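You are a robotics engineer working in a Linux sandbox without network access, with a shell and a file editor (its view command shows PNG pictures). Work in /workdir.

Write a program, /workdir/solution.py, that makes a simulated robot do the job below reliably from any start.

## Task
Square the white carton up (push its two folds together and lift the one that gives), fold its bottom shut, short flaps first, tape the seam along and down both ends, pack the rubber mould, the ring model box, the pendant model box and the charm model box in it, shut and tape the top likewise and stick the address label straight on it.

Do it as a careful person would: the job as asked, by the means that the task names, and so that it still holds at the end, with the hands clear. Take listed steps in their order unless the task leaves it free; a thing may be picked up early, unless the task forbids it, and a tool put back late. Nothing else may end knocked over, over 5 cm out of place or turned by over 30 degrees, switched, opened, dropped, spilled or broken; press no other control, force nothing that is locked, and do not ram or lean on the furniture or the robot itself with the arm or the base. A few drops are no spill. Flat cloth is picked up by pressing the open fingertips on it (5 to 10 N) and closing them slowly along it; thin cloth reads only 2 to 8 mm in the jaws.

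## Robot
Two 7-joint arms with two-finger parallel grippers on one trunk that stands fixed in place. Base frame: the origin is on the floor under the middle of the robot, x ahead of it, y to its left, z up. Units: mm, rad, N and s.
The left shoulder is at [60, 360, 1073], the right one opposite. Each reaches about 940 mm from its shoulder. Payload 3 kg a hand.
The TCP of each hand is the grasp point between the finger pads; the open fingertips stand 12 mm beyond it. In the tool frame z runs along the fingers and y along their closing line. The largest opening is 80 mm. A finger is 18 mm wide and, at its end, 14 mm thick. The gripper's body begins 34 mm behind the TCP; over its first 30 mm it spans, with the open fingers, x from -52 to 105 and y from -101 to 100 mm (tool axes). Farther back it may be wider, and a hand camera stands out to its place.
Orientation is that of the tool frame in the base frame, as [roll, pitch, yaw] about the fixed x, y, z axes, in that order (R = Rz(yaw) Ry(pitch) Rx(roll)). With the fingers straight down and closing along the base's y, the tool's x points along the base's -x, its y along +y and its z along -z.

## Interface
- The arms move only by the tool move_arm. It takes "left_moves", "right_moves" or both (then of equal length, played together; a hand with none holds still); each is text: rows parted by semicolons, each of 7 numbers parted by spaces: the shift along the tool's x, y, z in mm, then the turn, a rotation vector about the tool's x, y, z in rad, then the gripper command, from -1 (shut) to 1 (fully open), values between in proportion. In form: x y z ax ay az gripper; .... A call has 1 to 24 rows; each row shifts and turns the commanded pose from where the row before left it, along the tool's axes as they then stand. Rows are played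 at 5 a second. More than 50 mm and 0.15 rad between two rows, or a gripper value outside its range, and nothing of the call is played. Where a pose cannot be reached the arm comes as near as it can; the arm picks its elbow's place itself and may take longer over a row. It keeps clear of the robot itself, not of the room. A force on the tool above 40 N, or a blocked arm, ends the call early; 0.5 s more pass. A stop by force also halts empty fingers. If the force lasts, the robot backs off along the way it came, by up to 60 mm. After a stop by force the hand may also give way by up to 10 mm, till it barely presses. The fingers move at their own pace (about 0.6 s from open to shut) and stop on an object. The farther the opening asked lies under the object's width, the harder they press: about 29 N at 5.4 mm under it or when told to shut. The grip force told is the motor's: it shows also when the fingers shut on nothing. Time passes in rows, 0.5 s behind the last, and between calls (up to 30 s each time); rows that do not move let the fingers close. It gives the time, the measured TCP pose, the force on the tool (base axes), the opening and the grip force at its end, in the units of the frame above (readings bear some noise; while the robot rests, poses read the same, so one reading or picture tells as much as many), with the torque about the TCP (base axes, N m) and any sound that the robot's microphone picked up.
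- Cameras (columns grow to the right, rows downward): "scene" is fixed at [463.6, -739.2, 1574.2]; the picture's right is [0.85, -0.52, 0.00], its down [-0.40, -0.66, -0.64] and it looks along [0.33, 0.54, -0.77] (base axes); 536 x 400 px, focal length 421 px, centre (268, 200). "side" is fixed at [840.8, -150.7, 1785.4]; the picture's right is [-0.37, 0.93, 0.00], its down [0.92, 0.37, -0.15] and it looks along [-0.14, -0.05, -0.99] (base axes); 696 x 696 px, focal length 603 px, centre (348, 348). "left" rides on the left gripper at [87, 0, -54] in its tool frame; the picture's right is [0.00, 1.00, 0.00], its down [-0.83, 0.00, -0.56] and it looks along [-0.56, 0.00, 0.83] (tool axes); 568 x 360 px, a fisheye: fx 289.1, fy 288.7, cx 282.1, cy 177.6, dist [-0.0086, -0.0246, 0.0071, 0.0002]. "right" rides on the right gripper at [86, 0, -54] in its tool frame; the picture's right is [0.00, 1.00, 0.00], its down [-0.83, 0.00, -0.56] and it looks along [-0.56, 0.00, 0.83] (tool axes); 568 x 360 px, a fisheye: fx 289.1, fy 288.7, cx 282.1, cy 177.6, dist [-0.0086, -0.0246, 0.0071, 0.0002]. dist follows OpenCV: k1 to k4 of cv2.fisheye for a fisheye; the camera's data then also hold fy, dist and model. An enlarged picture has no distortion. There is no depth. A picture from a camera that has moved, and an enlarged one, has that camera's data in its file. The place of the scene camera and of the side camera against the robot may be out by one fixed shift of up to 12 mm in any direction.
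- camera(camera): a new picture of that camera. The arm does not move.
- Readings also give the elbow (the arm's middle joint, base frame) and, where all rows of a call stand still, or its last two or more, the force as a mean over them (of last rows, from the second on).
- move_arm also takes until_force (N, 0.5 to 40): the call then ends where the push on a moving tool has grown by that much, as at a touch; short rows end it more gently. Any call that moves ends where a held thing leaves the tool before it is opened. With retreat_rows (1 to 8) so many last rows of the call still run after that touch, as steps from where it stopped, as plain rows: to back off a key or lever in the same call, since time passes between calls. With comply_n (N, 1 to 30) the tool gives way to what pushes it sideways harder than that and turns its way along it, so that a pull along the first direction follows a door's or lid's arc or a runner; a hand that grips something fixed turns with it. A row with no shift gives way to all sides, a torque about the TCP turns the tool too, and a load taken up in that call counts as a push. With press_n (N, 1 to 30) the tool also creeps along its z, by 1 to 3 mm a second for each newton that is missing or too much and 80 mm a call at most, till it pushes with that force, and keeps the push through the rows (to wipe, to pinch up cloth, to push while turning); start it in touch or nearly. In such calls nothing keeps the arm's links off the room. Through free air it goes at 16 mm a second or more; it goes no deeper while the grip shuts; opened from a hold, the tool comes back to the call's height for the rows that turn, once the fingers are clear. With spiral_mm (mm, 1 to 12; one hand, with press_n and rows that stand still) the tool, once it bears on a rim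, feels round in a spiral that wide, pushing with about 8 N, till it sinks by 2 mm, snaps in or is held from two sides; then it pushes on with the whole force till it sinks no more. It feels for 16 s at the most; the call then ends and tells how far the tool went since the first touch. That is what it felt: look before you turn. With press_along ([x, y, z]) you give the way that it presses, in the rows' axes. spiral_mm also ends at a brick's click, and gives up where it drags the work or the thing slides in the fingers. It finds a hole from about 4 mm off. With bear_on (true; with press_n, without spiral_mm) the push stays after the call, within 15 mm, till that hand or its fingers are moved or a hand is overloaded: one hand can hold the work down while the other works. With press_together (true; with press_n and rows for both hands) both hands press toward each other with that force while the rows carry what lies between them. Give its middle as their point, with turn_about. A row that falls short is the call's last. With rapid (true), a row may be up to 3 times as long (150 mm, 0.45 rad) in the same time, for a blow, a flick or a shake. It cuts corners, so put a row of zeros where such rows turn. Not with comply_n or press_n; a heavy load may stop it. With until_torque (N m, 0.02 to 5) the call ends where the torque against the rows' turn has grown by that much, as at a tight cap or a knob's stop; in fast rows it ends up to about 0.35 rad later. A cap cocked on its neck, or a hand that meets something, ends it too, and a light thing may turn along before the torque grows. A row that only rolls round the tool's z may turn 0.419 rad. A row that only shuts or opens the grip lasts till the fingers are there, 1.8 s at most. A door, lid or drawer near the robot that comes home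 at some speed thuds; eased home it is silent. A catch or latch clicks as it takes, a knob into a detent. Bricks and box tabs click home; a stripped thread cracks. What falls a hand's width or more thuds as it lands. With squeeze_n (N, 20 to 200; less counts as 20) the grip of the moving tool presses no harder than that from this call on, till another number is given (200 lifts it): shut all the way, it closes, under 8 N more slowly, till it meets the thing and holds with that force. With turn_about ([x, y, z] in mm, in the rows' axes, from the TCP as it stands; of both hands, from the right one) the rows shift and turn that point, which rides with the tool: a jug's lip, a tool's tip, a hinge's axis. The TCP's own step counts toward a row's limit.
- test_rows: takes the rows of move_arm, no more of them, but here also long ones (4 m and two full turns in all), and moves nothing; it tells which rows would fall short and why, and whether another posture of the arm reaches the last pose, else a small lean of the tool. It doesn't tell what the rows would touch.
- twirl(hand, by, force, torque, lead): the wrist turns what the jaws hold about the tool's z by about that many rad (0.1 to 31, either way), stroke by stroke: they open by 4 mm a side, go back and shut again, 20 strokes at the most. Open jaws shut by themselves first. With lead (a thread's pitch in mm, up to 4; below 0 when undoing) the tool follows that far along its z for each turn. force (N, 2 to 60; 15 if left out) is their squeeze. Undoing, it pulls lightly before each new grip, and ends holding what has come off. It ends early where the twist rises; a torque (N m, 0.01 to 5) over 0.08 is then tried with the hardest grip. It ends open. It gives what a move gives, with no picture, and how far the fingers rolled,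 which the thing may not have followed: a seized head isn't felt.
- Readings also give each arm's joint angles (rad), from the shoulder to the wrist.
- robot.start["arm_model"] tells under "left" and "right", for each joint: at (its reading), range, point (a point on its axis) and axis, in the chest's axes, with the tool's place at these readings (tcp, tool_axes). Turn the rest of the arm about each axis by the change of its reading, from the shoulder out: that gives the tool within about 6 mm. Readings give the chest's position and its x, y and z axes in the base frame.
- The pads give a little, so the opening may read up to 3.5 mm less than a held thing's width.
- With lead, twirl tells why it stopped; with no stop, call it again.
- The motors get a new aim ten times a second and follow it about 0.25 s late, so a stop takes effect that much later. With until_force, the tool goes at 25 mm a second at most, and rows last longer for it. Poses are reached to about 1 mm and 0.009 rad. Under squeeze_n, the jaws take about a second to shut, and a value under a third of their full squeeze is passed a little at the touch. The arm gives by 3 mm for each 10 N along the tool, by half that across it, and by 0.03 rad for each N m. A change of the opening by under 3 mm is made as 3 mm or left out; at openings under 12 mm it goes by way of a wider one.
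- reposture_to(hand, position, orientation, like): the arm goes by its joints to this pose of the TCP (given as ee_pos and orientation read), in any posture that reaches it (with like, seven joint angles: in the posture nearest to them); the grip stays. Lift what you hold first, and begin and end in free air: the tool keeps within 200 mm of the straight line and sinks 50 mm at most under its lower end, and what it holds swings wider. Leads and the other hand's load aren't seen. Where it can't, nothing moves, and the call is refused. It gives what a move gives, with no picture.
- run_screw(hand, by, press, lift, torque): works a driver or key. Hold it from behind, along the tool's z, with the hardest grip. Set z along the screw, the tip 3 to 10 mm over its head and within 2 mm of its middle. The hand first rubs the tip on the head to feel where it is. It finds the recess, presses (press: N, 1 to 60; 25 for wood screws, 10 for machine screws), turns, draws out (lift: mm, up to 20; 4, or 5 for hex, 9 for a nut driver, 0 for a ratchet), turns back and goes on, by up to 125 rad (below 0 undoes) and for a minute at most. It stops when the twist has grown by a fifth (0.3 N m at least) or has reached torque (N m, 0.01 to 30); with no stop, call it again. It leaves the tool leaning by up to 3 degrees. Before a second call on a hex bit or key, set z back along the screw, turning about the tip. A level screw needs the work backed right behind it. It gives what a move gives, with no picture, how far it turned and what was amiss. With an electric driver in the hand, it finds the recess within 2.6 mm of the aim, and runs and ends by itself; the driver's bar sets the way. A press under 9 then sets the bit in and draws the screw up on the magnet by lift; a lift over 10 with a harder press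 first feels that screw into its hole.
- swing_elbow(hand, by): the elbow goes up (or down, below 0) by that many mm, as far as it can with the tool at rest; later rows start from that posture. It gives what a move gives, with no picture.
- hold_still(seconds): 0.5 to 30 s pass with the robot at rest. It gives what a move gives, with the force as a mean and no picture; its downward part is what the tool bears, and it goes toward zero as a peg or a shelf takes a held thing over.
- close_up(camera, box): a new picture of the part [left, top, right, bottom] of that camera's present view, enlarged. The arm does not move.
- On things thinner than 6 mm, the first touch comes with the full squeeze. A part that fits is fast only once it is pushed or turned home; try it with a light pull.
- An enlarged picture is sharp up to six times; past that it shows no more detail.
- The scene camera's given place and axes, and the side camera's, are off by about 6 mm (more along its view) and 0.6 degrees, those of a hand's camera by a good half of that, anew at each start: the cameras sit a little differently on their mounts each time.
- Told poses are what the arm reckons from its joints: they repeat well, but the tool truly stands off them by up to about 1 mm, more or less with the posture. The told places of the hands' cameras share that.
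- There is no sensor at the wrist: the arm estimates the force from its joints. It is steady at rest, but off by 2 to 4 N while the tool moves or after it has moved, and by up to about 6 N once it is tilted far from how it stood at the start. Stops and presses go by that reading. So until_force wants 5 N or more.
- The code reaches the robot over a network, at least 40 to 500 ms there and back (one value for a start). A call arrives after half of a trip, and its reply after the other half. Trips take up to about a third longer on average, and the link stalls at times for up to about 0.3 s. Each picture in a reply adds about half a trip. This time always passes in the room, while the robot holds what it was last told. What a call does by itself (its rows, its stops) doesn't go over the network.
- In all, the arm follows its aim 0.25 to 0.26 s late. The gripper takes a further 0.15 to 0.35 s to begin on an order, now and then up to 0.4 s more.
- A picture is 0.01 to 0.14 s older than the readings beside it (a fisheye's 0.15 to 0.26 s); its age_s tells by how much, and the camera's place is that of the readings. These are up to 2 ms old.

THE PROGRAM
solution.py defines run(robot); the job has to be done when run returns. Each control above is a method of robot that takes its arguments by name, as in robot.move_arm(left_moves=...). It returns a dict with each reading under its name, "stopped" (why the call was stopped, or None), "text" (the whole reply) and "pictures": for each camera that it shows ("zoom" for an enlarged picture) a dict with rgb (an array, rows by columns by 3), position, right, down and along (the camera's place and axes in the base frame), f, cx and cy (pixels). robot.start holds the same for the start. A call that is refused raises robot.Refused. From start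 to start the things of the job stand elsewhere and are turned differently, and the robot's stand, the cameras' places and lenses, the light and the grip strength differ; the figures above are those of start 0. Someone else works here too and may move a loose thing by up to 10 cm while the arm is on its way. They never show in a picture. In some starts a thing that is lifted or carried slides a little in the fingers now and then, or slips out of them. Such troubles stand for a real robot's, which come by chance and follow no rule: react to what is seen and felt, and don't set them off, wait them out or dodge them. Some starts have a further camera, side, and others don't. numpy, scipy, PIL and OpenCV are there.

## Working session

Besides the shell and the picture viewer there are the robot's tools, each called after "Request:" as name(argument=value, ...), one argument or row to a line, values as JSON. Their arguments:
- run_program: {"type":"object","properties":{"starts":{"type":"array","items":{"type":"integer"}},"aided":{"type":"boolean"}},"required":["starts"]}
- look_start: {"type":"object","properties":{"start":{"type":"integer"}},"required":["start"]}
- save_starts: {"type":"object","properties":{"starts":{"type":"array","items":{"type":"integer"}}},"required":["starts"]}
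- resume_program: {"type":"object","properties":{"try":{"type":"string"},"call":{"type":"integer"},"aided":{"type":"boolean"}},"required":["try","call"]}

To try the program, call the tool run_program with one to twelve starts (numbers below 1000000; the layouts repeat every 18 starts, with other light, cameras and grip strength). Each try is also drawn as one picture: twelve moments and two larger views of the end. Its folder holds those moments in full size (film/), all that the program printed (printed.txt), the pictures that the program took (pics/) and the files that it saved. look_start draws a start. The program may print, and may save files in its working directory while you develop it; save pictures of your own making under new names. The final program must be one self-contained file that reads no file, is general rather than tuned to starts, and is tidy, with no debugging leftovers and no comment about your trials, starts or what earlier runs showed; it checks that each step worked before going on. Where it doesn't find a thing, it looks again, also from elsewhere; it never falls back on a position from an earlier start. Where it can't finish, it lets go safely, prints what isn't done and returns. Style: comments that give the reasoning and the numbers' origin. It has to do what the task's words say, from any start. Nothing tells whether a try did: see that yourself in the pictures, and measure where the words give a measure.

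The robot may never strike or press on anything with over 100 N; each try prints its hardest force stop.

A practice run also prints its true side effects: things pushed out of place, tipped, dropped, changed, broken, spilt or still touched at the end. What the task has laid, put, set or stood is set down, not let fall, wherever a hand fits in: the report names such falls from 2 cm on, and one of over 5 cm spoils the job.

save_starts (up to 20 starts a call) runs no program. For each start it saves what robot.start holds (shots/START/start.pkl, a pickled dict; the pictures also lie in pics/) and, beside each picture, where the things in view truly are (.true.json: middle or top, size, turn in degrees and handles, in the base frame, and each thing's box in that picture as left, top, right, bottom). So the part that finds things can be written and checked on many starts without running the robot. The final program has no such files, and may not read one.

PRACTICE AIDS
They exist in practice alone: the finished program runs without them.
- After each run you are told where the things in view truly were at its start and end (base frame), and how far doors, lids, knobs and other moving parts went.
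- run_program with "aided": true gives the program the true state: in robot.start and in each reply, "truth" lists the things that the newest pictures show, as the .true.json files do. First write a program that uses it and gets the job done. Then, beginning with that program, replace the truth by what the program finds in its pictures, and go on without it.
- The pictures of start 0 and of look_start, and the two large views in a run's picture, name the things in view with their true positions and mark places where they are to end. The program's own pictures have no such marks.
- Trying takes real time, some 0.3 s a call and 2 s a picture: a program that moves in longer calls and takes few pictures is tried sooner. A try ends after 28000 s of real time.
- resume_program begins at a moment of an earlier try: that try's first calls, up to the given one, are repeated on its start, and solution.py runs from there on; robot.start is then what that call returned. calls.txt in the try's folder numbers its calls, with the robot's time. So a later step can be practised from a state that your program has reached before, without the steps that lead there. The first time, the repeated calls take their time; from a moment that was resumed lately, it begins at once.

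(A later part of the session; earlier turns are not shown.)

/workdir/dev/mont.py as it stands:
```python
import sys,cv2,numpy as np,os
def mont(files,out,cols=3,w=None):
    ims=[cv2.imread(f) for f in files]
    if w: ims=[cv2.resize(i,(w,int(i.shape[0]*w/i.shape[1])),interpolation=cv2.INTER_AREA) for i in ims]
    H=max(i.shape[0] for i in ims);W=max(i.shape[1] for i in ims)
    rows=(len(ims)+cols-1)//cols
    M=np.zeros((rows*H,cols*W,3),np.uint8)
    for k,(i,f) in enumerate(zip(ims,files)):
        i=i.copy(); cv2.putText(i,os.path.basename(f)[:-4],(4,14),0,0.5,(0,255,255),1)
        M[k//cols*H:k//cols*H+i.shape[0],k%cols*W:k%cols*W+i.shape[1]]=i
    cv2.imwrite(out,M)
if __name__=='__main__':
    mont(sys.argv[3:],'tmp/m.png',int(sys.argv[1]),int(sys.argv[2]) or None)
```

```bash
cd /workdir && ls && cat dev/e1.py && cat dev/mk.sh && wc -l src/* && cat src/g_job.py
```

```text
__pycache__
bak
dev
pics
runs
shots
solution.py
src
start0
tmp
def after(job):
    L=job.rig.room['leaflet'][0]; job.rig.park('right'); snap('scene','leaf',L.mean(0)*.4+.6*L[0],110)
_st=st
def st(tag,*a):
    if tag not in ('0','18','40','95','cr'): _st(tag,*a)
_sn=snap
def snap(c,n=None,*a): return n and _sn(c,n,*a)
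#!/bin/bash
# usage: mk.sh [run-prefix step]  -> builds solution.py with debug hooks (dev/e1.py may override); prints the call to resume from
cd /workdir; cat src/*.py dev/armdata.py dev/dbg.py dev/e1.py > solution.py
python3 - "$@" <<'P' 
import sys,glob,pickle,zlib,base64
ck=None
if len(sys.argv)>2:
    f=glob.glob(f'runs/{sys.argv[1]}*/ck_{int(sys.argv[2]):02d}.pkl'); f=sorted(f,key=len)[0]; raw=open(f,'rb').read(); ck=base64.b64encode(zlib.compress(raw)).decode(); print(f,'call',pickle.loads(raw)['n'])
open('solution.py','a').write('\nCK=%r\n'%ck)
P
python3 -m py_compile solution.py
  172 src/a_geom.py
  301 src/b_arm.py
  262 src/c_sight.py
  250 src/d_paths.py
  237 src/e_eyes.py
  123 src/f_sites.py
  415 src/g_job.py
 1760 total
# ---------------------------------------------------------------- the job

def close(a, b, mm, degrees):
    return max(a.gap(b) / (mm, np.radians(degrees))) < 1


class Job:
    def __init__(self, robot):
        self.rig = Rig(robot)
        self.eyes = Eyes(self.rig)
        self.planner = Planner(self.rig, self.eyes)
        self.steps = [("find the things", self.eyes.survey),
                      ("make room for the carton", lambda: self.bring(erecting())),
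                      ("square the carton up", self.square),
                      ("lock", self.lock),
                      ("stand the carton on its top", self.stand_up),
                      ("move", lambda: self.bring(sealing())),
                      ("fold the bottom shut", self.fold),
                      ("gun", self.take_gun),
                      ("tape the bottom", self.tape),
                      ("move", lambda: self.bring(turning_over())),
                      ("turn the carton over", self.turn_over),
                      ("move", lambda: self.bring(filling())),
                      *[("pack the " + name, lambda name=name: self.pack(name)) for name in GOODS],
                      ("move", lambda: self.bring(sealing())),
                      ("fold the top shut", self.fold),
                      ("gun", self.take_gun),
                      ("tape the top", self.tape),
                      ("move", lambda: self.bring(addressing())),
                      ("take the label", self.take_label),
                      ("stick the label on", self.stick_label)]

    @property
    def carton(self):
        return self.eyes.places["carton"]

    def loose(self):
        return [name for name in GOODS if name in self.rig.room]

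    # ------------------------------------------------------------ moving things about

    def hover(self, hand, name, grasps, onward=lambda grasp: []):
        """Brings a hand over the best of some grasps on a thing; gives it in the thing's frame.

        Things may be moved while the arm is on its way, so the hand stops short, where its
        camera sees the whole thing, and seeks it again.
        """
        self.rig.park(OTHER[hand])
        for _ in range(4):
            place = self.eyes.places[name]
            paths = [place @ [before(grasp), grasp] + onward(grasp) for grasp in grasps()]
            if not paths:
                raise Trouble("there is no room to grasp the %s" % name)
            grasp = place.inverse() @ self.rig.travel(hand, *paths)[1]
            seen = self.eyes.recognise(name, [self.eyes.shoot(hand)])
            if seen and close(place, seen, 10, 8):
                self.rig.go(hand, [seen @ grasp + z * Z for z in (80, 35)])
                return grasp
            if not seen:
                self.eyes.find(name, hand, [])
        raise Trouble("the %s does not stay in one place" % name)

    def take_stand(self, paths, opening):
        """Brings hands to the starts of their paths on the carton, and looks at it from there."""
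        for _ in range(4):
            carton = self.carton
            for hand, path in paths.items():
                self.rig.grip(hand, opening)
                self.rig.travel(hand, carton @ sparse(path))
            seen = self.eyes.recognise("carton", [self.eyes.shoot(hand) for hand in paths])
            if seen and close(carton, seen, 10, 5):
                return
            if not seen:
                self.eyes.find("carton", hand, [])
        raise Trouble("the carton is not seen from where the hands begin")

    def bring(self, work):
        """Slides the carton to a place that suits some work, and clears the goods from there."""
        shape = self.carton.inverse() @ self.rig.room["carton"]
        stuck = [name for name in self.loose() if not self.grasps("left", name)]
        site = self.planner.site(self.carton, shape, work, stuck)
        needed = carried(site.p, site.R, np.vstack([filled(shape), work.balls])) + (0, 0, 0, work.berth - 4)
        for _ in range(6):
            way = self.planner.slide(self.carton, site, shape, stuck)
            swept = np.vstack([needed, *carried(*stacked(way), filled(shape))])
            for name in self.loose():
                if name not in stuck and clearance(swept, self.rig.room[name]) < 4:
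                    self.set_aside(name, swept)
            if close(self.carton, site, 8, 3):
                return
            self.drag(way)
        raise Trouble("the carton does not follow the hand")

    def drag(self, way):
        """Slides the carton by an upright flap, or else by bearing on it."""
        rig, eyes = self.rig, self.eyes
        pinch = eyes.skew and eyes.upper[1] < 20
        grasps = pinching() if pinch else dragging(LID if eyes.skew else 12)
        rig.grip("right", 40 if pinch else 80)
        grasp = self.hover("right", "carton", lambda: grasps, lambda grasp: [pose @ grasp for pose in way])
        rig.go("right", self.carton @ grasp + 4 * Z, step=15)
        if pinch:
            rig.grip("right", 0)
            rig.shift("right", 3 * Z)
        else:
            rig.bear("right", 10)
        grasp = self.carton.inverse() @ rig.aim["right"]
        rig.go("right", [pose @ grasp for pose in way[1:]], step=12, angle=0.05)
        rig.grip("right", 40 if pinch else 80)
        rig.shift("right", 130 * Z)
        eyes.place("carton", way[-1])
        eyes.find("carton", "right", [eyes.shoot("right")])

    def access(self, hand, name, poses):
        """The room (mm, up to 15) that an open hand has on its way to each of some grasps on a thing."""
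        rig, paths = self.rig, [[before(pose), pose + 35 * Z, pose] for pose in poses]
        room = clearance(carried(*stacked(sum(paths, [])), OPEN_HAND), rig.obstacles("bench", name))
        ease = rig.arms[hand].postures(paths, rig.obstacles(), 16)[1]
        return np.minimum(room.reshape(-1, 3).min(1), 100 * ease - 8).clip(None, 15)

    def grasps(self, hand, name):
        """The ways in which a hand can take one of the goods, best first; it is the right that packs."""
        ways = holds(name, hand == "right")
        room = self.access(hand, name, self.eyes.places[name] @ ways)
        return [ways[i] for i in np.argsort(np.linspace(0, 4, len(ways)) - room.clip(None, 8)) if room[i] > 0]

    def pick(self, hand, name, grasps, opening, squeeze):
        """Lifts a thing by one of some grasps(); gives the hand's pose in the thing's frame."""
        rig, thing = self.rig, THINGS[name]
        for _ in range(4):
            rig.grip(hand, opening)
            grasp = self.hover(hand, name, grasps)
            if not rig.go(hand, self.eyes.places[name] @ grasp, until_force=7):
                rig.grip(hand, 0, squeeze_n=squeeze)
            rig.shift(hand, 130 * Z, step=25)
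            if abs(rig.opening(hand) - np.ptp(thing.shape @ grasp.R[:, 1])) < 7:
                rig.load[hand] = filled(grasp.inverse() @ thing.bulk)
                del rig.room[name]
                return grasp
        raise Trouble("the %s could not be picked up" % name)

    def set_down(self, hand, pose):
        """Lowers a hand's load till it stands, and lets go."""
        rig = self.rig
        rig.go(hand, pose + 8 * Z, step=25)
        rig.touch(hand, -20 * Z, 5)
        rig.grip(hand, min(rig.opening(hand) + 14, 80))
        rig.load[hand] = None

    def put(self, hand, name, grasp, places):
        """Stands the held thing at the best of some places on the bench."""
        path = self.rig.travel(hand, *[[place @ grasp + z * Z for z in (110, 0)] for place in places])
        self.set_down(hand, path[1])
        self.rig.shift(hand, 60 * Z)
        self.rig.jaws[hand] = 80
        self.rig.go(hand, before(path[1]))
        self.eyes.place(name, path[1] @ grasp.inverse())
        self.eyes.find(name, hand, [self.eyes.shoot(hand)])

    def set_aside(self, name, swept, hand_over=False):
        """Moves one of the goods out of the way of some balls, and before it any that hem it in.

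        To hand it over, it goes where the right hand can take it for packing.
        """
        eyes, place = self.eyes, self.eyes.places[name]
        for other in sorted(self.loose(), key=lambda other: norm(eyes.places[other].p - place.p)):
            if self.grasps("left", name):
                break
            if self.grasps("left", other):
                self.set_aside(other, [*swept, vec(*place.p, 70)])
        grasp = self.pick("left", name, lambda: self.grasps("left", name), 80, 20)
        near = vec(450, 0 if hand_over else 300, 0)
        places = [Pose(p, turn(Z, yaw) @ place.R) for margin in (80, 55)
                  for p in eyes.free_spots(near, margin, swept)[:60:3] for yaw in (0, -45, 45, -90, 90)]
        room = self.access("left", name, [place @ grasp for place in places])
        if hand_over:
            taken = sum([place @ holds(name, True)[:2] for place in places], [])
            room = np.minimum(room, self.access("right", name, taken).reshape(-1, 2).max(1))
        print('  aside',name,room.max(),(room>10).sum())
        self.put("left", name, grasp, [places[i] for i in np.flatnonzero(room > room.max() - 2)[:8]])

    # ------------------------------------------------------------ setting the carton up

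    def square(self):
        rig = self.rig

        def beside(hand, height):
            return squaring(hand, 0) + vec(-12 * SIDE[hand], 0, height)

        self.take_stand({hand: [beside(hand, 110)] + [squaring(hand, a) for a in OPENING] for hand in HANDS}, 50)
        flat = self.carton
        rig.move({hand: flat @ [beside(hand, 30), beside(hand, 5)] for hand in HANDS}, step=20)
        # The left fold is only 7 mm high, so that hand feels for the bench.
        low = (rig.touch("left", -15 * Z).p - (flat @ beside("left", -3)).p) * Z
        rig.move({"left": [flat @ beside("left", 0) + low, flat @ squaring("left", 0) + low],
                  "right": flat @ [beside("right", 0), squaring("right", 0) + 5 * X]}, step=5)
        # Where the right hand feels the carton against the left tells its length to the millimetre.
        slack = {"left": low, "right": rig.touch("right", flat.R @ X * -15).p - (flat @ squaring("right", 0)).p}
        print('slack',flat.R.T@slack['right'])
        for part in (OPENING[:19],OPENING[19:]):
            rig.move({hand: [flat @ squaring(hand, a) + slack[hand] for a in part] for hand in HANDS}, step=4)
            st(part[-1]); snap('left')
        rig.bear("right", 22, rig.aim["right"].R[:, 2], 40); st('cradle'); snap('left')
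        self.eyes.lower, self.eyes.upper, self.eyes.skew = OPEN, OPEN, 90
        lying = self.eyes.place("carton", flat @ LYING)
        rig.go("left", [rig.aim["left"] + lying.R @ by for by in (vec(-15, 0, 0), vec(-40, 20, 0))], step=8)
        rig.shift("left", 180 * Z)

    def lock(self):
        rig, eyes = self.rig, self.eyes
        for _ in range(3):
            eyes.recognise("carton", [eyes.look("left", self.carton.p, self.carton.yaw + 55, 380, 45)]); tr('',T=DBG['last']); st('')
            if abs(eyes.skew - 90) < 1.5:
                break
            rig.shift("right", -WIDTH * cos(eyes.skew) * self.carton.R[:, 0], step=3)
        lying = self.carton
        rig.grip("left", 0)
        path = rig.travel("left", lying @ locking())
        rig.go("left", path[1]); snap('left','pre')
        for part in (path[2:8],path[8:11],path[11:13],path[13:]):
            rig.go("left", part, step=6); st('lock'); snap('left','lock')
        rig.go("left", path[::-1], step=25)
        rig.go("right", [rig.aim["right"] + lying.R @ by for by in (vec(6, 10, 0), vec(40, 40, 0))], step=5)
        rig.shift("right", 100 * Z)
        eyes.upper = vec(0, 0, 52, 0)
        eyes.recognise("carton", [eyes.look("left", self.carton.p, self.carton.yaw + 55, 380, 45)]); tr('',T=DBG['last'])

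    def roll(self, carton, axis, angle, shape, grasp):
        rig = self.rig
        parts = {hand: rolling(hand, carton, carton.R @ axis, angle, shape, grasp) for hand in HANDS}
        for hand in HANDS:
            rig.grip(hand, 40)
            rig.travel(hand, sparse(sum(parts[hand], [])))
        for k, step in enumerate((15, 15, 10)):
            rig.move({hand: parts[hand][k] for hand in HANDS}, step=step, angle=0.1)
            st('roll'); snap('scene','roll',carton.p)
        return rolled(carton, carton.R @ axis, angle, shape)

    def stand_up(self):
        self.eyes.place("carton", self.roll(self.carton, *STANDING_UP))
        self.eyes.recognise("carton", [self.eyes.look(hand, self.carton.p, -SIDE[hand] * 50) for hand in HANDS]); tr('',T=DBG['last'])

    # ------------------------------------------------------------ shutting and taping an end

    def crease(self):
        """Overbends the short flaps; each springs back by half, far enough in for one hand to hold both."""
        rig, eyes = self.rig, self.eyes
        for _ in range(5):
            self.take_stand({"left": sum(folding("left"), []),
                             "right": holding_short_flaps() + creasing(1) + creasing(-1)}, 70)
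            k = 0 if eyes.upper[0] < eyes.upper[2] else 2
            if eyes.upper[k] > 49:
                return
            path = self.carton @ creasing(1 - k, eyes.upper[k])
            rig.grip("right", 0)
            rig.go("right", path[:2])
            rig.go("right", path[2:-1], step=6); st('cr',['right']); snap('left')
            rig.go("right", [path[-1], self.carton @ holding_short_flaps()[0]])
            eyes.upper = np.where(np.arange(4) == k, 65, eyes.upper)
        raise Trouble("the short flaps do not stay in")

    def fold(self):
        rig, eyes = self.rig, self.eyes
        self.crease()
        rig.grip("right", 80)
        gap = FLAP * (sin(eyes.upper[2]) - sin(eyes.upper[0])) / 2
        rig.go("right", self.carton @ holding_short_flaps(gap), step=12); st('hold'); snap('left','hold')
        for hand, k in (("left", 1), ("right", 3)):
            approach, first, second, back = self.carton @ list(folding(hand, eyes.upper[k]))
            rig.go(hand, approach[1:-1], step=25)
            rig.go(hand, approach[-1:] + first[:1], step=5); st('0',[hand]); snap('left')
            rig.go(hand, first[1:5], step=5); st('18',[hand]); snap('left')
            rig.go(hand, first[5:], step=5); st('40',[hand]); snap('left','f40')
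            if hand == "left":
                rig.shift("right", 130 * Z, step=15)
                rig.shift("right", self.carton.R @ vec(0, -100, 40))
            rig.go(hand, second, step=8); st('95',[hand]); snap('left','f95')
            rig.go(hand, back)
            eyes.upper = vec(87, 45, 87, 45 * (hand == "right"))
            eyes.place("carton", self.carton)
            self.take_stand({hand: sum(folding(hand), []) for hand in HANDS}, 70)

    def take_gun(self):
        rig, eyes = self.rig, self.eyes
        self.pick("right", "gun", lambda: [HANDLE], 60, 200)
        rig.travel("right", self.carton @ sparse(sum(taping(), [])))
        eyes.find("carton", "left", [eyes.look("left", self.carton.p + 60 * Z, self.carton.yaw - 50, 400, 55)])

    def press_roller(self):
        """Shifts the gun along its length till the roller bears on the lid with 10 N; gives that shift.

        The force reading errs by as much as the tape needs to stick. The arm's give tells it
        better, 0.45 mm for each newton.
        """
        rig, shift = self.rig, 0
        for _ in range(3):
            aim, at = (pose @ GUN_GRIP.inverse() for pose in (rig.aim["right"], rig.pose("right")))
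            missing = np.clip(4.5 + (aim.p - at.p)[2], -4, 4)
            if abs(missing) < 1:
                break
            rig.shift("right", missing * aim.R[:, 0], step=3); gr('  press')
            shift += missing
        return shift

    def tape(self):
        rig, eyes = self.rig, self.eyes
        carton, ahead = self.carton, self.carton.R[:, 0]
        parts = iter(carton @ taping())
        hold, steady = carton @ holding_long_flaps(), carton @ steadying()
        deeper, inward = 0, 0

        def draw(path=None, step=7):
            rig.go("right", [pose + (inward - deeper * pose.R[:, 0]) for pose in path or next(parts)], step=step); gr('draw')

        rig.grip("left", 70)
        rig.travel("left", sparse(hold + steady))
        rig.go("left", hold[1:], step=12); st('hold'); snap('left')
        draw(step=20)
        draw()
        deeper = self.press_roller()
        draw()
        rig.go("left", steady[:3], step=25)
        draw()
        rig.go("left", steady[3:], step=20)
        rig.bear("left", 14)
        draw()
        inward = rig.bear("right", 7, ahead); gr('bear')
        draw()
        rig.sounds.clear()
        for pose in next(parts):
            if not rig.heard("snap"):
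                draw([pose])
        draw(step=15)
        rig.go("left", steady[:1:-1], step=25)
        eyes.upper = SHUT
        eyes.place("carton", carton)
        self.put("right", "gun", HANDLE, [eyes.places["gun"]])
        for h,a in (("left",-25),("right",150)):
            eyes.recognise("carton",[eyes.look(h,self.carton.p,self.carton.yaw+a,380,50)])

    def turn_over(self):
        eyes = self.eyes
        carton = self.roll(self.carton, *TURNING_OVER)
        eyes.lower, eyes.upper, eyes.skew = SHUT, OPEN, 90
        eyes.place("carton", carton @ Pose(0 * Z, turn(Y, 180)))
        eyes.find("carton", "left", [eyes.look(hand, self.carton.p, -SIDE[hand] * 50) for hand in HANDS])

    # ------------------------------------------------------------ packing

    def pack(self, name):
        """Makes two stacks by turns. In the task's order each thing ends 15 mm above the other
        stack, which the camera has to clear."""
        rig, eyes = self.rig, self.eyes
        count = list(GOODS).index(name)
        side = 1 - 2 * (count % 2)
        height = sum(thing.shape[..., 2].max() for thing in list(GOODS.values())[count::-2])
        if not self.grasps("right", name):
            self.set_aside(name, [], hand_over=True)
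        self.pick("right", name, lambda: self.grasps("right", name), 80, 20); st('picked',['right']); snap('right','held')
        for _ in range(4):
            eyes.find("carton", "right", [eyes.look("right", self.carton @ vec(0, 25 * side, 60), self.carton.yaw + 90 * side, 310, 10)])
            path = self.carton @ packing(side, height)
            rig.travel("right", path)
            rig.go("right", path[1])
            rig.go("right", path[2:], step=5, until_force=8); st('down',['right']); print((self.carton.inverse()@rig.pose('right')).p,FLOOR+height); snap('scene','in',self.carton.p+60*Z,220,(name,))
            arrived = rig.pose("right").p[2] < path[-1].p[2] + 14
            if arrived:
                rig.grip("right", min(rig.opening("right") + 14, 80))
                rig.load["right"] = None
            rig.go("right", [pose for pose in path[::-1] if pose.p[2] > rig.aim["right"].p[2]], step=15); snap('scene',None,None,0,(name,))
            if arrived:
                return
        raise Trouble("the hand does not get into the carton")

    # ------------------------------------------------------------ the label

    def take_label(self):
        rig, eyes = self.rig, self.eyes
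        rig.grip("left", 60)
        self.hover("left", "feeder", lambda: [holding_label(30, 0, -25)])
        feeder = eyes.places["feeder"]
        rig.go("left", feeder @ [holding_label(30, 0, -25), holding_label(30, 0)], step=10); snap('left','pre')
        rig.grip("left", 0, squeeze_n=200); st('pinch',['left']); snap('left','pinch',None,0,['label'])
        rig.go("left", feeder @ [holding_label(30, 40), holding_label(30, 150, -30)], step=8); st('up',['left']); snap('left','up',None,0,['label'])
        rig.load["left"] = filled(boxes((-38, 38, -60, 0, 0, 100)))

    def stick_label(self):
        rig, eyes = self.rig, self.eyes
        rig.travel("left", self.carton @ LABEL @ sparse(sum(labelling(), [])))
        rig.grip("right", 30)
        eyes.find("carton", "right", [eyes.look("right", self.carton.p, self.carton.yaw + 110, 340, 40)]); snap('right','hov',None,0,['address'])
        label = self.carton @ LABEL; print('goal',label.p,label.yaw)
        lay, leave = label @ labelling()
        rig.go("left", lay, step=6)
        rig.go("right", rig.travel("right", label @ (dabbing(40, 30) + dabbing(-48)))[1], step=20); snap('right','lay',None,0,['address'])
        rig.bear("right", 12)
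        rig.grip("left", 10)
        rig.go("left", leave, step=1.5)
        rig.shift("left", label.R @ vec(-90, 0, 90)); snap('left','off',None,0,['address'])
        rig.shift("right", 20 * Z)
        for x, opening in ((0, 30), (-30, 30), (-48, 44), (30, 44), (48, 44)):
            down = label @ dabbing(x)[1]
            rig.jaws["right"] = opening
            rig.go("right", [down + 25 * Z, down], step=12)
            rig.bear("right", 12)
            rig.shift("right", 30 * Z)
        rig.shift("right", 100 * Z)
        rig.park("left")
        eyes.look("right", label.p, label.yaw, 260, 10); snap('right','res',None,0,['address'])


def run(robot):
    job = Job(robot)
    for name, step in job.steps:
        step()
```

Request:
resume_program(
  try="078_start0",
  call=506,
  aided=true,
)

```text
start 0: the program ran to its end; ended at 1063 s after 168 calls; force stops 1, the hardest at 116 N; side effects: none; picture: runs/079_start0/film.png
truly, at the start (base frame, mm): white carton middle [691.0, -287.0, 742.0], turned -70.0 degrees; rubber mould middle [670.0, 6.0, 750.0], turned 47.0 degrees; white carton inside top [652.0, -302.0, 818.0], turned -70.0 degrees; ring model box middle [591.0, -114.0, 758.0], turned 56.0 degrees; pendant model box middle [572.0, 30.0, 755.0], turned -119.0 degrees; charm model box middle [727.0, 161.0, 755.0], turned -25.0 degrees; address label middle [805.0, -32.0, 815.0], turned -98.0 degrees; white carton left bottom flap middle [604.0, -287.0, 748.0], turned to 0.0 degrees (shut 90.0, open 0.0); white carton front bottom flap middle [610.0, -317.0, 742.0], turned to 0.0 degrees (shut 90.0, open 0.0); white carton left wall middle [681.0, -259.0, 748.0], turned to 2.0 degrees (shut 90.0, open 0.0); white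 carton back bottom flap middle [662.0, -458.0, 751.0], turned to 0.0 degrees (shut 90.0, open 0.0); label feeder middle [831.0, -36.0, 777.0], turned -98.0 degrees; white carton left top flap middle [758.0, -230.0, 748.0], turned to 0.0 degrees (shut 90.0, open 0.0); white carton back wall middle [743.0, -428.0, 751.0], turned to 178.0 degrees (shut 90.0, open 0.0); white carton front top flap middle [772.0, -257.0, 742.0], turned to 0.0 degrees (shut 90.0, open 0.0); covering rubber slab middle [725.0, 500.0, 745.0], turned -90.0 degrees
truly, at the end (base frame, mm): white carton middle [588.0, -233.0, 790.0], turned 151.0 degrees; rubber mould middle [643.0, -129.0, 754.0], turned 151.0 degrees; white carton inside top [625.0, -166.0, 748.0], turned 151.0 degrees; ring model box middle [606.0, -203.0, 762.0], turned -118.0 degrees; pendant model box middle [641.0, -136.0, 779.0], turned 61.0 degrees; charm model box middle [601.0, -206.0, 795.0], turned 151.0 degrees; address label middle [805.0, -32.0, 815.0], turned -98.0 degrees; label feeder middle [831.0, -36.0, 777.0], turned -98.0 degrees; white carton back wall middle [661.0, -97.0, 790.0], turned to 90.9 degrees (shut 90.0, open 0.0); white carton back top flap middle [642.0, -131.0, 838.0], turned to 90.1 degrees (shut 90.0, open 0.0); white carton back bottom flap middle [642.0, -131.0, 742.0], turned to 90.0 degrees (shut 90.0, open 0.0); white carton left top flap middle [684.0, -199.0, 834.0], turned to 89.8 degrees (shut 90.0, open 0.0); white carton left bottom flap middle [684.0, -199.0, 745.0], turned to 89.7 degrees (shut 90.0, open 0.0); white carton left wall middle [718.0, -217.0, 790.0], turned to 89.1 degrees (shut 90.0, open 0.0); white carton right top flap middle [565.0, -132.0, 834.0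], turned to 89.8 degrees (shut 90.0, open 0.0); white carton right bottom flap middle [565.0, -132.0, 745.0], turned to 89.7 degrees (shut 90.0, open 0.0)
truly, parts that move: white carton left bottom flap turns from 90 (shut) to 0 (open) degrees: 0 at the start, 0 to 89.9 on the way, 89.7 at the end; white carton front bottom flap turns from 90 (shut) to 0 (open) degrees: 0 at the start, 0 to 90.2 on the way, 90 at the end; white carton left wall turns from 90 (shut) to 0 (open) degrees: 2 at the start, 2 to 89.2 on the way, 89.1 at the end; white carton back bottom flap turns from 90 (shut) to 0 (open) degrees: 0 at the start, 0 to 90.2 on the way, 90 at the end; white carton left top flap turns from 90 (shut) to 0 (open) degrees: 0 at the start, -0.4 to 106.8 on the way, 89.8 at the end; white carton back wall turns from 90 (shut) to 0 (open) degrees: 178 at the start, 90.8 to 178 on the way, 90.9 at the end; white carton front top flap turns from 90 (shut) to 0 (open) degrees: 0 at the start, -1.7 to 90.3 on the way, 90.1 at the end; white carton back top flap turns from 90 (shut) to 0 (open) degrees: -1 at the start, -1.4 to 90.3 on the way, 90.1 at the end
```

```bash
cd /workdir && cat dev/last.sh; cat dev/dbg.py; CUT=170 dev/last.sh 4 300
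```

```text
#!/bin/bash
# usage: last.sh cols width  -> prints newest run's log, montage of its v*.png into tmp/m.png
d=$(ls -d /workdir/runs/* | sort -V | tail -1); echo $d; cut -c1-${CUT:-260} $d/log.txt | tail -${TAIL:-80}
cd /workdir; ls $d/v*.png >/dev/null 2>&1 && python3 dev/mont.py ${1:-3} ${2:-500} $d/v*.png
date
# ---- development hooks (never part of the final program)
import builtins, pickle, time, traceback
np.set_printoptions(suppress=True,linewidth=200,precision=2)
def print(*a):
    with open('log.txt','a') as f: builtins.print(*a,file=f)
DBG={'n':0,'truth':{},'hop':False}
_note=Rig.note
def note(s,r):
    _note(s,r)
    if r.get('heard'): print('   heard',r['heard'])
    if r['stopped'] and 'as was asked' not in r['stopped']: print('   STOP',r['stopped'][:150])
    for k,v in r.items():
        if 'out of reach' in k: print('   !',k,v)
Rig.note=note
_hop=Rig.hop
def hop(s,h,q):
    t=s.reading['time']; d=np.abs(q-s.joints(h)).max(); ok=_hop(s,h,q); e=np.abs(q-s.joints(h)).max()
    if not ok or e>0.15 or DBG['hop'] or s.reading['time']-t>6: print('   hop',h,ok,'d%.2f err %.2f %.1fs'%(d,e,s.reading['time']-t),q)
    return ok
Rig.hop=hop
_init=Rig.__init__
def init(s,robot):
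    if 'arm_model' not in robot.start:
        r=robot.hold_still(seconds=0.5); pics=robot.start.get('pictures'); robot.start.update(r); robot.start.update(ARM); robot.start['pictures']=pics
    _init(s,robot); DBG['rig']=s
    for h in HANDS:
        if s.reading[h+'_finger_force']>15: s.jaws[h]=0
Rig.__init__=init
def st(tag,hs=HANDS):
    s=DBG['rig']; print(tag,'t=%.0f'%s.reading['time'],' | '.join('%s p%s F%s o%.1f'%(h[0],s.pose(h).p.round(1),s.force(h),s.opening(h)) for h in hs))
def tr(tag='',more=(),T=None):
    T={t['name']:t for t in (T or DBG['rig'].reading.get('truth') or [])}; DBG['truth'].update(T); o=[]
    for n,t in sorted(T.items()):
        if 'now' in t and 'carton' in n:
            if abs(t['now'])>.5 and 'back wall' not in n and not ('right wall' in n and 'white carton left wall' in T): o.append(''.join(w[0] for w in n.replace('back','K').split()[2:])+'=%g'%(round(t['now'],1 if 'wall' in n else 0)+0))
        elif n=='white carton' or any(m in n for m in more): o.append('%s %s y%s t%s'%(n.split()[-1 if n=='white carton' else 0],[int(x) for x in t.get('centre',t.get('top'))],t['yaw'],t.get('tilt')))
    print('  T',tag,' '.join(o)); return DBG['truth']
def dproj(c,P):
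    d=np.asarray(P,float)-c['position']; x,y,z=d@c['right'],d@c['down'],d@c['along']
    if c.get('model')=='fisheye':
        r=np.hypot(x,y)+1e-9; t=np.arctan2(r,z)
        return np.stack([c['cx']+c['f']*t*x/r,c['cy']+c['fy']*t*y/r],-1)
    return np.stack([c['cx']+c['f']*x/z,c['cy']+c['f']*y/z],-1)
def snap(cam,name=None,P=None,rad=220,more=()):
    robot=DBG['rig'].robot; r=robot.camera(camera=cam); p=r['pictures'][cam]; T=r.get('truth')
    if P is not None:
        uv=dproj(p,P); k=rad/norm(P-p['position'])*p['f']; H,W=p['rgb'].shape[:2]
        try: p=robot.close_up(camera=cam,box=[int(max(0,uv[0]-k)),int(max(0,uv[1]-k)),int(min(W,uv[0]+k)),int(min(H,uv[1]+k))])['pictures']['zoom']
        except Exception as e: print('zoom',e)
    if name:
        im=p['rgb'][:,:,::-1]; DBG['n']+=1; name='v%02d_%s'%(DBG['n'],name)
        cv2.imwrite(name+'.png',im[::-1,::-1] if cam in HANDS else im); pickle.dump(dict(p,poses={h:(DBG['rig'].pose(h).p,DBG['rig'].pose(h).R) for h in HANDS},truth=T),open(name+'.pkl','wb'))
    return tr(name or '',more,T) if T else None
def campose(pos,target,right):
    al=unit(target-pos); r=unit(right-al*(right@al)); R=np.column_stack([r,np.cross(al,r),al])@np.array([[0,1,0],[-0.828,0,-0.561],[-0.561,0,0.828]])
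    R=Rotation.from_matrix(R).as_matrix(); return Pose(pos-R@[86.5,0,-54],R)
def truecarton(up):
    T=DBG['truth']; c=vec(*T['white carton']['centre']); a=T['white carton']['yaw']; u=turn(Z,a)@X; w=np.cross(Z,u)*-up
    th=[t['now'] for n,t in T.items() if n.endswith(('left wall','right wall'))]; th=th[0] if th else 90
    m=c+76.75*(u*cos(th)+w*sin(th)); return spot(m[0],m[1],740,wrap(a+30,180)-30)
def plain(o):
    if isinstance(o,Pose): return ('@P',o.p,o.R)
    if isinstance(o,dict): return {k:plain(v) for k,v in o.items()}
    if isinstance(o,list): return [plain(v) for v in o]
    return o
def unplain(o):
    if isinstance(o,tuple) and len(o)==3 and isinstance(o[0],str) and o[0]=='@P': return Pose(o[1],o[2])
    if isinstance(o,dict): return {k:unplain(v) for k,v in o.items()}
    if isinstance(o,list): return [unplain(v) for v in o]
    return o
SKIP={'robot','arms','reading','rig','eyes','planner','steps'}
def parts(job): return dict(job=job,rig=job.rig,eyes=job.eyes)
class Counted:
    def __init__(s,robot,n): s._r=robot; s.n=n; s.start=robot.start; s.Refused=robot.Refused
    def __getattr__(s,k):
        f=getattr(s._r,k)
        def g(**a):
            r=f(**a); s.n+=1; return r
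        return g
_site=Planner.site
def site(s,*a):
    t=time.time(); r=_site(s,*a); print('  site',r.p.round(),round(r.yaw),'same' if r is a[0] else '',np.round(getattr(s,'last',[0])[:3],2),'%.0fs'%(time.time()-t)); return r
Planner.site=site
_shoot=Eyes.shoot
def shoot(s,h):
    r=s.rig.robot; got={}
    class R:
        def camera(_,**k): got.update(r.camera(**k)); return got
    s.rig.robot=R()
    try: p=_shoot(s,h)
    finally: s.rig.robot=r
    T=got.get('truth') or []; DBG['truth'].update({t['name']:t for t in T}); DBG['last']=T
    if KEEP: pickle.dump(dict(got['pictures'][h],hand=h,truth=T,reading={k:v for k,v in s.rig.reading.items() if k not in('pictures','truth')},eyes=plain({k:v for k,v in vars(s).items() if k not in SKIP}),room=s.rig.room,load=s.rig.load),open('shot_%04d.pkl'%r.n,'wb'))
    return p
Eyes.shoot=shoot
_fit=fit; SH=[]
def fit(*a):
    r=_fit(*a); SH.append(int(100*r[1])); return r
_rec=Eyes.recognise
def recognise(s,n,*a,**k):
    SH.clear(); was=s.places.get(n); r=_rec(s,n,*a,**k); t=DBG['truth'].get({'carton':'white carton'}.get(n,n))
    if 'leaflet' in s.rig.room and len(a[0])<8 or r is None: print('  see',n.split()[0],'#%d'%s.rig.robot.n,r and '%s %.1f'%(r.p.round(1),r.yaw),'moved %.1f %.1f'%tuple(r.gap(was)*(1,57.3)) if r and was else '','q%d/%d'%(max(SH+[0]),len(SH)),*(('sk%.1f'%s.skew,s.upper.round(),truestate()) if n=='carton' and s.skew else ()),'true %s %s'%(t['centre'],t['yaw']) if t and n!='carton' else '')
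    return r
Eyes.recognise=recognise
KEEP=True; UNTIL=99
def after(job): pass
def run(robot):
    import base64,zlib
    ck=pickle.loads(zlib.decompress(base64.b64decode(CK))) if CK else dict(i=0,n=0,state={})
    robot=Counted(robot,ck['n'])
    try:
        job=Job(robot); DBG['job']=job
        for k,v in ck['state'].items(): vars(parts(job)[k]).update(unplain(v))
        for i,(name,step) in list(enumerate(job.steps))[ck['i']:UNTIL]:
            t=time.time(); print('==',i,name,'#%d'%robot.n,'t=%.0f'%job.rig.reading['time']); step()
            pickle.dump(dict(i=i+1,n=robot.n,state={k:plain({a:b for a,b in vars(o).items() if a not in SKIP}) for k,o in parts(job).items()}),open('ck_%02d.pkl'%(i+1),'wb'))
        after(job); print('DONE #%d'%robot.n,'t=%.0f'%job.rig.reading['time'])
    except Exception: print('#%d'%robot.n,''.join(l for l in traceback.format_exc().splitlines(True) if '^^' not in l and 'File' not in l)[-900:]); st('fail'); snap('scene','fail',DBG['job'].eyes.places['carton'].p if 'carton' in DBG['job'].eyes.places else None,350)

def truestate():
    T={t['name']:t for t in DBG.get('last',[])}; W={n.split()[2]:t for n,t in T.items() if n.endswith(' wall')}
    if not T: return ''
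    if 'white carton' in T: W['front']=T['white carton']
    c=[(vec(*W[a]['centre'])+W[b]['centre'])/2 for a,b in (('left','right'),('front','back')) if a in W and b in W]
    return 'TRUE %s y%s sk%s %s'%((np.mean(c,0).round(1) if c else None),T.get('white carton',{}).get('yaw'),[t['now'] for n,t in W.items() if n in('left','right')][:1],' '.join(''.join(w[0] for w in n.replace('back','K').split()[2:4])+str(round(t['now'])) for n,t in sorted(T.items()) if n.endswith('flap') and abs(t['now'])>.9))

def gr(tag):
    rig=DBG['rig']; c=DBG['job'].carton; f=lambda P:c.inverse()@P@GUN_GRIP.inverse(); a,m=f(rig.aim['right']),f(rig.pose('right'))
    print(tag,'aim',(a.p-LID*Z).round(),'dev',(m.p-a.p).round(1),'sw %.0f'%np.degrees(np.arctan2(-m.R[0,0],-m.R[2,0])),'F',(rig.force('right')@c.R).round(1),'o%.1f'%rig.opening('right'),'L',(rig.force('left')@c.R).round())
/workdir/runs/079_start0
== 16 move #506 t=777
  site [ 625. -160.  789.] -30  [0.24 0.25 0.05] 13s
  see carton #515 [ 621.8 -303.5  789.2] -31.0 moved 3.9 0.1 q95/1 sk90.6 [-1. -2. -1. -1.] TRUE [ 621.5 -302.8  790. ] y149.0 sk[89.2] Kt-1 fb90 ft-2 rb90 
  see carton #523 [ 621.2 -161.5  789.2] -30.2 moved 4.1 0.2 q93/1 sk91.3 [-1. -2.  5.  0.] TRUE [ 623.5 -160.2  790. ] y150.0 sk[89.2] Kt-1 fb90 lb90 
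== 17 fold the top shut #523 t=816
  see carton #535 [ 622.8 -160.4  789.2] -29.7 moved 2.0 0.6 q98/1 sk90.1 [ 1. -1. -1. -0.] TRUE [ 623.5 -160.2  790. ] y150.0 sk[89.2] Kt-1 fb90 
  see carton #547 [ 619.7 -160.9  789.2] -29.6 moved 3.2 0.1 q98/1 sk90.1 [ 1. -0. 55.  0.] TRUE [ 620.  -160.5  790. ] y150.0 sk[89.2] Kt-1 fb90 rt55 
  see carton #559 [ 622.2 -161.6  789.2] -29.2 moved 2.6 0.4 q97/1 sk90.4 [54. -0. 54.  0.] TRUE [ 622.5 -161.5  790. ] y151.0 sk[89.2] Kt-1 fb90 lt53 rt55 
hold t=875 l p[ 709.2   -2.4 1021. ] F[ 0.6 -0.6 -0.5] o70.0 | r p[ 603.8 -196.1  835.8] F[2.8 1.2 5.8] o80.0
  T v01_hold carton [588, -233, 790] y151.0 t90 Kbf=90 Ktf=-1 fbf=90 lbf=90 ltf=102 rbf=90 rtf=104 rw=89.1
  T v02_f40 carton [588, -233, 790] y151.0 t90 Kbf=90 Ktf=41 fbf=90 ltf=103 rbf=90 rtf=105 rw=89.1
  T v03_f95 carton [588, -234, 790] y151.0 t90 Kbf=90 Ktf=90 fbf=90 ltf=90 lw=89.1 rtf=90
  see carton #580 [ 621.6 -168.1  789.2] -28.7 moved 6.5 0.5 q97/1 sk89.5 [86. 42. 87.  2.] TRUE [ 623.5 -166.2  790. ] y151.0 sk[89.1] Kt43 fb90 lt86 rt87 
  T v04_f40 carton [588, -233, 790] y151.0 t90 Ktf=42 fbf=90 ftf=42 lbf=90 ltf=87 lw=89.1 rtf=87
  T v05_f95 carton [588, -233, 790] y151.0 t90 Kbf=90 Ktf=42 fbf=90 ftf=90 ltf=90 lw=89.1 rtf=90
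  see carton #594 [ 622.8 -165.7  789.2] -29.1 moved 2.7 0.4 q97/1 sk89.7 [86. 41. 86. 44.] TRUE [ 624.2 -165.   790. ] y151.0 sk[89.1] Kb90 Kt42 ft45 lt87 rt87 
== 18 gun #594 t=920
  see gun #602 [ 612.  -753.5  739.5] 18.8 moved 2.1 0.0 q80/1 
  see carton #615 [ 624.6 -167.1  789.2] -29.3 moved 2.3 0.2 q88/1 sk91.1 [86. 40. 86. 45.] TRUE [ 624.2 -165.   790. ] y151.0 sk[89.1] Kt42 ft45 lt87 rt87 
== 19 tape the top #615 t=950
hold t=961 l p[ 569.  -137.2  855.3] F[ 1.4  1.1 14. ] o68.6 | r p[ 839.3 -287.1 1102.1] F[ 4.5  4.5 -4.5] o22.0
draw aim [133.  -0. -55.] dev [-3.2  1.8  1.2] sw 39 F [ 2.8  5.5 -4.5] o22.0 L [ 1.  1. 13.]
   heard rip, snap, rip
   heard rip
draw aim [90. -0.  9.] dev [-4.6  0.9  4.2] sw 21 F [3.2 5.5 0. ] o22.0 L [-1.  2. 12.]
   heard rip
draw aim [40. -0.  9.] dev [-3.3  0.1  4.2] sw 16 F [ 5.   5.9 -2.8] o22.0 L [-1.  2. 12.]
   heard rip, rip, rip, rip
   heard rip
draw aim [-100.   -0.    9.] dev [-3.4  1.7  4.2] sw -14 F [ 2.6  7.6 -4.6] o22.0 L [-1.  0. -1.]
draw aim [-121.    0.  -10.] dev [-3.2  1.8  3.6] sw -69 F [ 2.4  6.5 -5. ] o22.0 L [-3.  0. 12.]
   heard rip
bear aim [-116.    0.  -10.] dev [-6.1  1.7  1.6] sw -68 F [-3.6  5.9 -5. ] o22.0 L [-0.  0. 12.]
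   heard rip, snap, rip
draw aim [-114.   -0.  -58.] dev [-7.   2.4  2.5] sw -68 F [-4.5  6.6 -3.7] o22.1 L [ 1. -0. 12.]
draw aim [-116.    0.  -58.] dev [-2.7  2.5  5.5] sw -45 F [ 3.   5.9 -4.7] o22.3 L [ 2. -0. 12.]
draw aim [-116.   -0.  -58.] dev [-3.3  2.9  5.7] sw -40 F [ 2.7  5.1 -5.1] o22.3 L [ 2.  0. 12.]
   heard snap
draw aim [-116.    0.  -58.] dev [-4.7  2.5  4.2] sw -37 F [ 1.4  5.1 -6.4] o22.3 L [ 1.  0. 12.]
draw aim [-140.   -0.   70.] dev [-1.6  1.7  4.8] sw -19 F [ 0.5  5.6 -3.2] o22.1 L [ 1. -0. 12.]
  see gun #653 [ 613.6 -752.   739.5] 18.9 moved 2.3 0.1 q80/1 
  see carton #657 [ 624.9 -166.5  789.2] -29.3 moved 0.7 0.0 q84/25 sk91.3 [90. 90. 90. 90.] TRUE [ 624.5 -165.   790. ] y151.0 sk[89.1] Kb90 Kt90 ft90 lt90 rb90 rt90 
  see carton #661 [ 622.5 -164.4  789.2] -29.2 moved 3.2 0.1 q83/25 sk90.8 [90. 90. 90. 90.] TRUE [ 624.5 -165.2  790. ] y151.0 sk[89.1] Kt90 ft90 lb90 lt90 rb90 rt90 
== 20 move #661 t=1040
  site [ 623. -164.  789.] -29 same [0.25 0.25 0.  ] 4s
== 21 take the label #661 t=1040
  see feeder #671 [807.5 -34.2 739.5] -8.2 moved 2.8 0.5 q93/1 
   STOP stopped in row 4 (left hand): the force on the tool passed its limit at 116 N (the readings are from after the stop); the commanded pose is now the me
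#672 Traceback (most recent call last):
    t=time.time(); print('==',i,name,'#%d'%robot.n,'t=%.0f'%job.rig.reading['time']); step()
    self.hover("left", "feeder", lambda: [holding_label(30, 0, -25)])
    self.rig.go(hand, [seen @ grasp + z * Z for z in (80, 35)])
    return self.move({hand: path if isinstance(path, list) else [path]}, **options)
    raise Trouble(stop or "the %s arm did not reach its pose" % short[0])
<run_path>.Trouble: stopped in row 4 (left hand): the force on the tool passed its limit at 116 N (the readings are from after the stop); the commanded pose is now the me

fail t=1062 l p[737.7 -23.5 804.3] F[0.8 1.4 0.5] o60.1 | r p[ 420.4 -620.2 1180.2] F[ 0.2  0.6 -0.8] o79.8
  T v06_fail carton [588, -233, 790] y151.0 t90 Kbf=90 Ktf=90 lbf=90 ltf=90 lw=89.1 rbf=90 rtf=90
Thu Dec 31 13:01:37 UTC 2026
```

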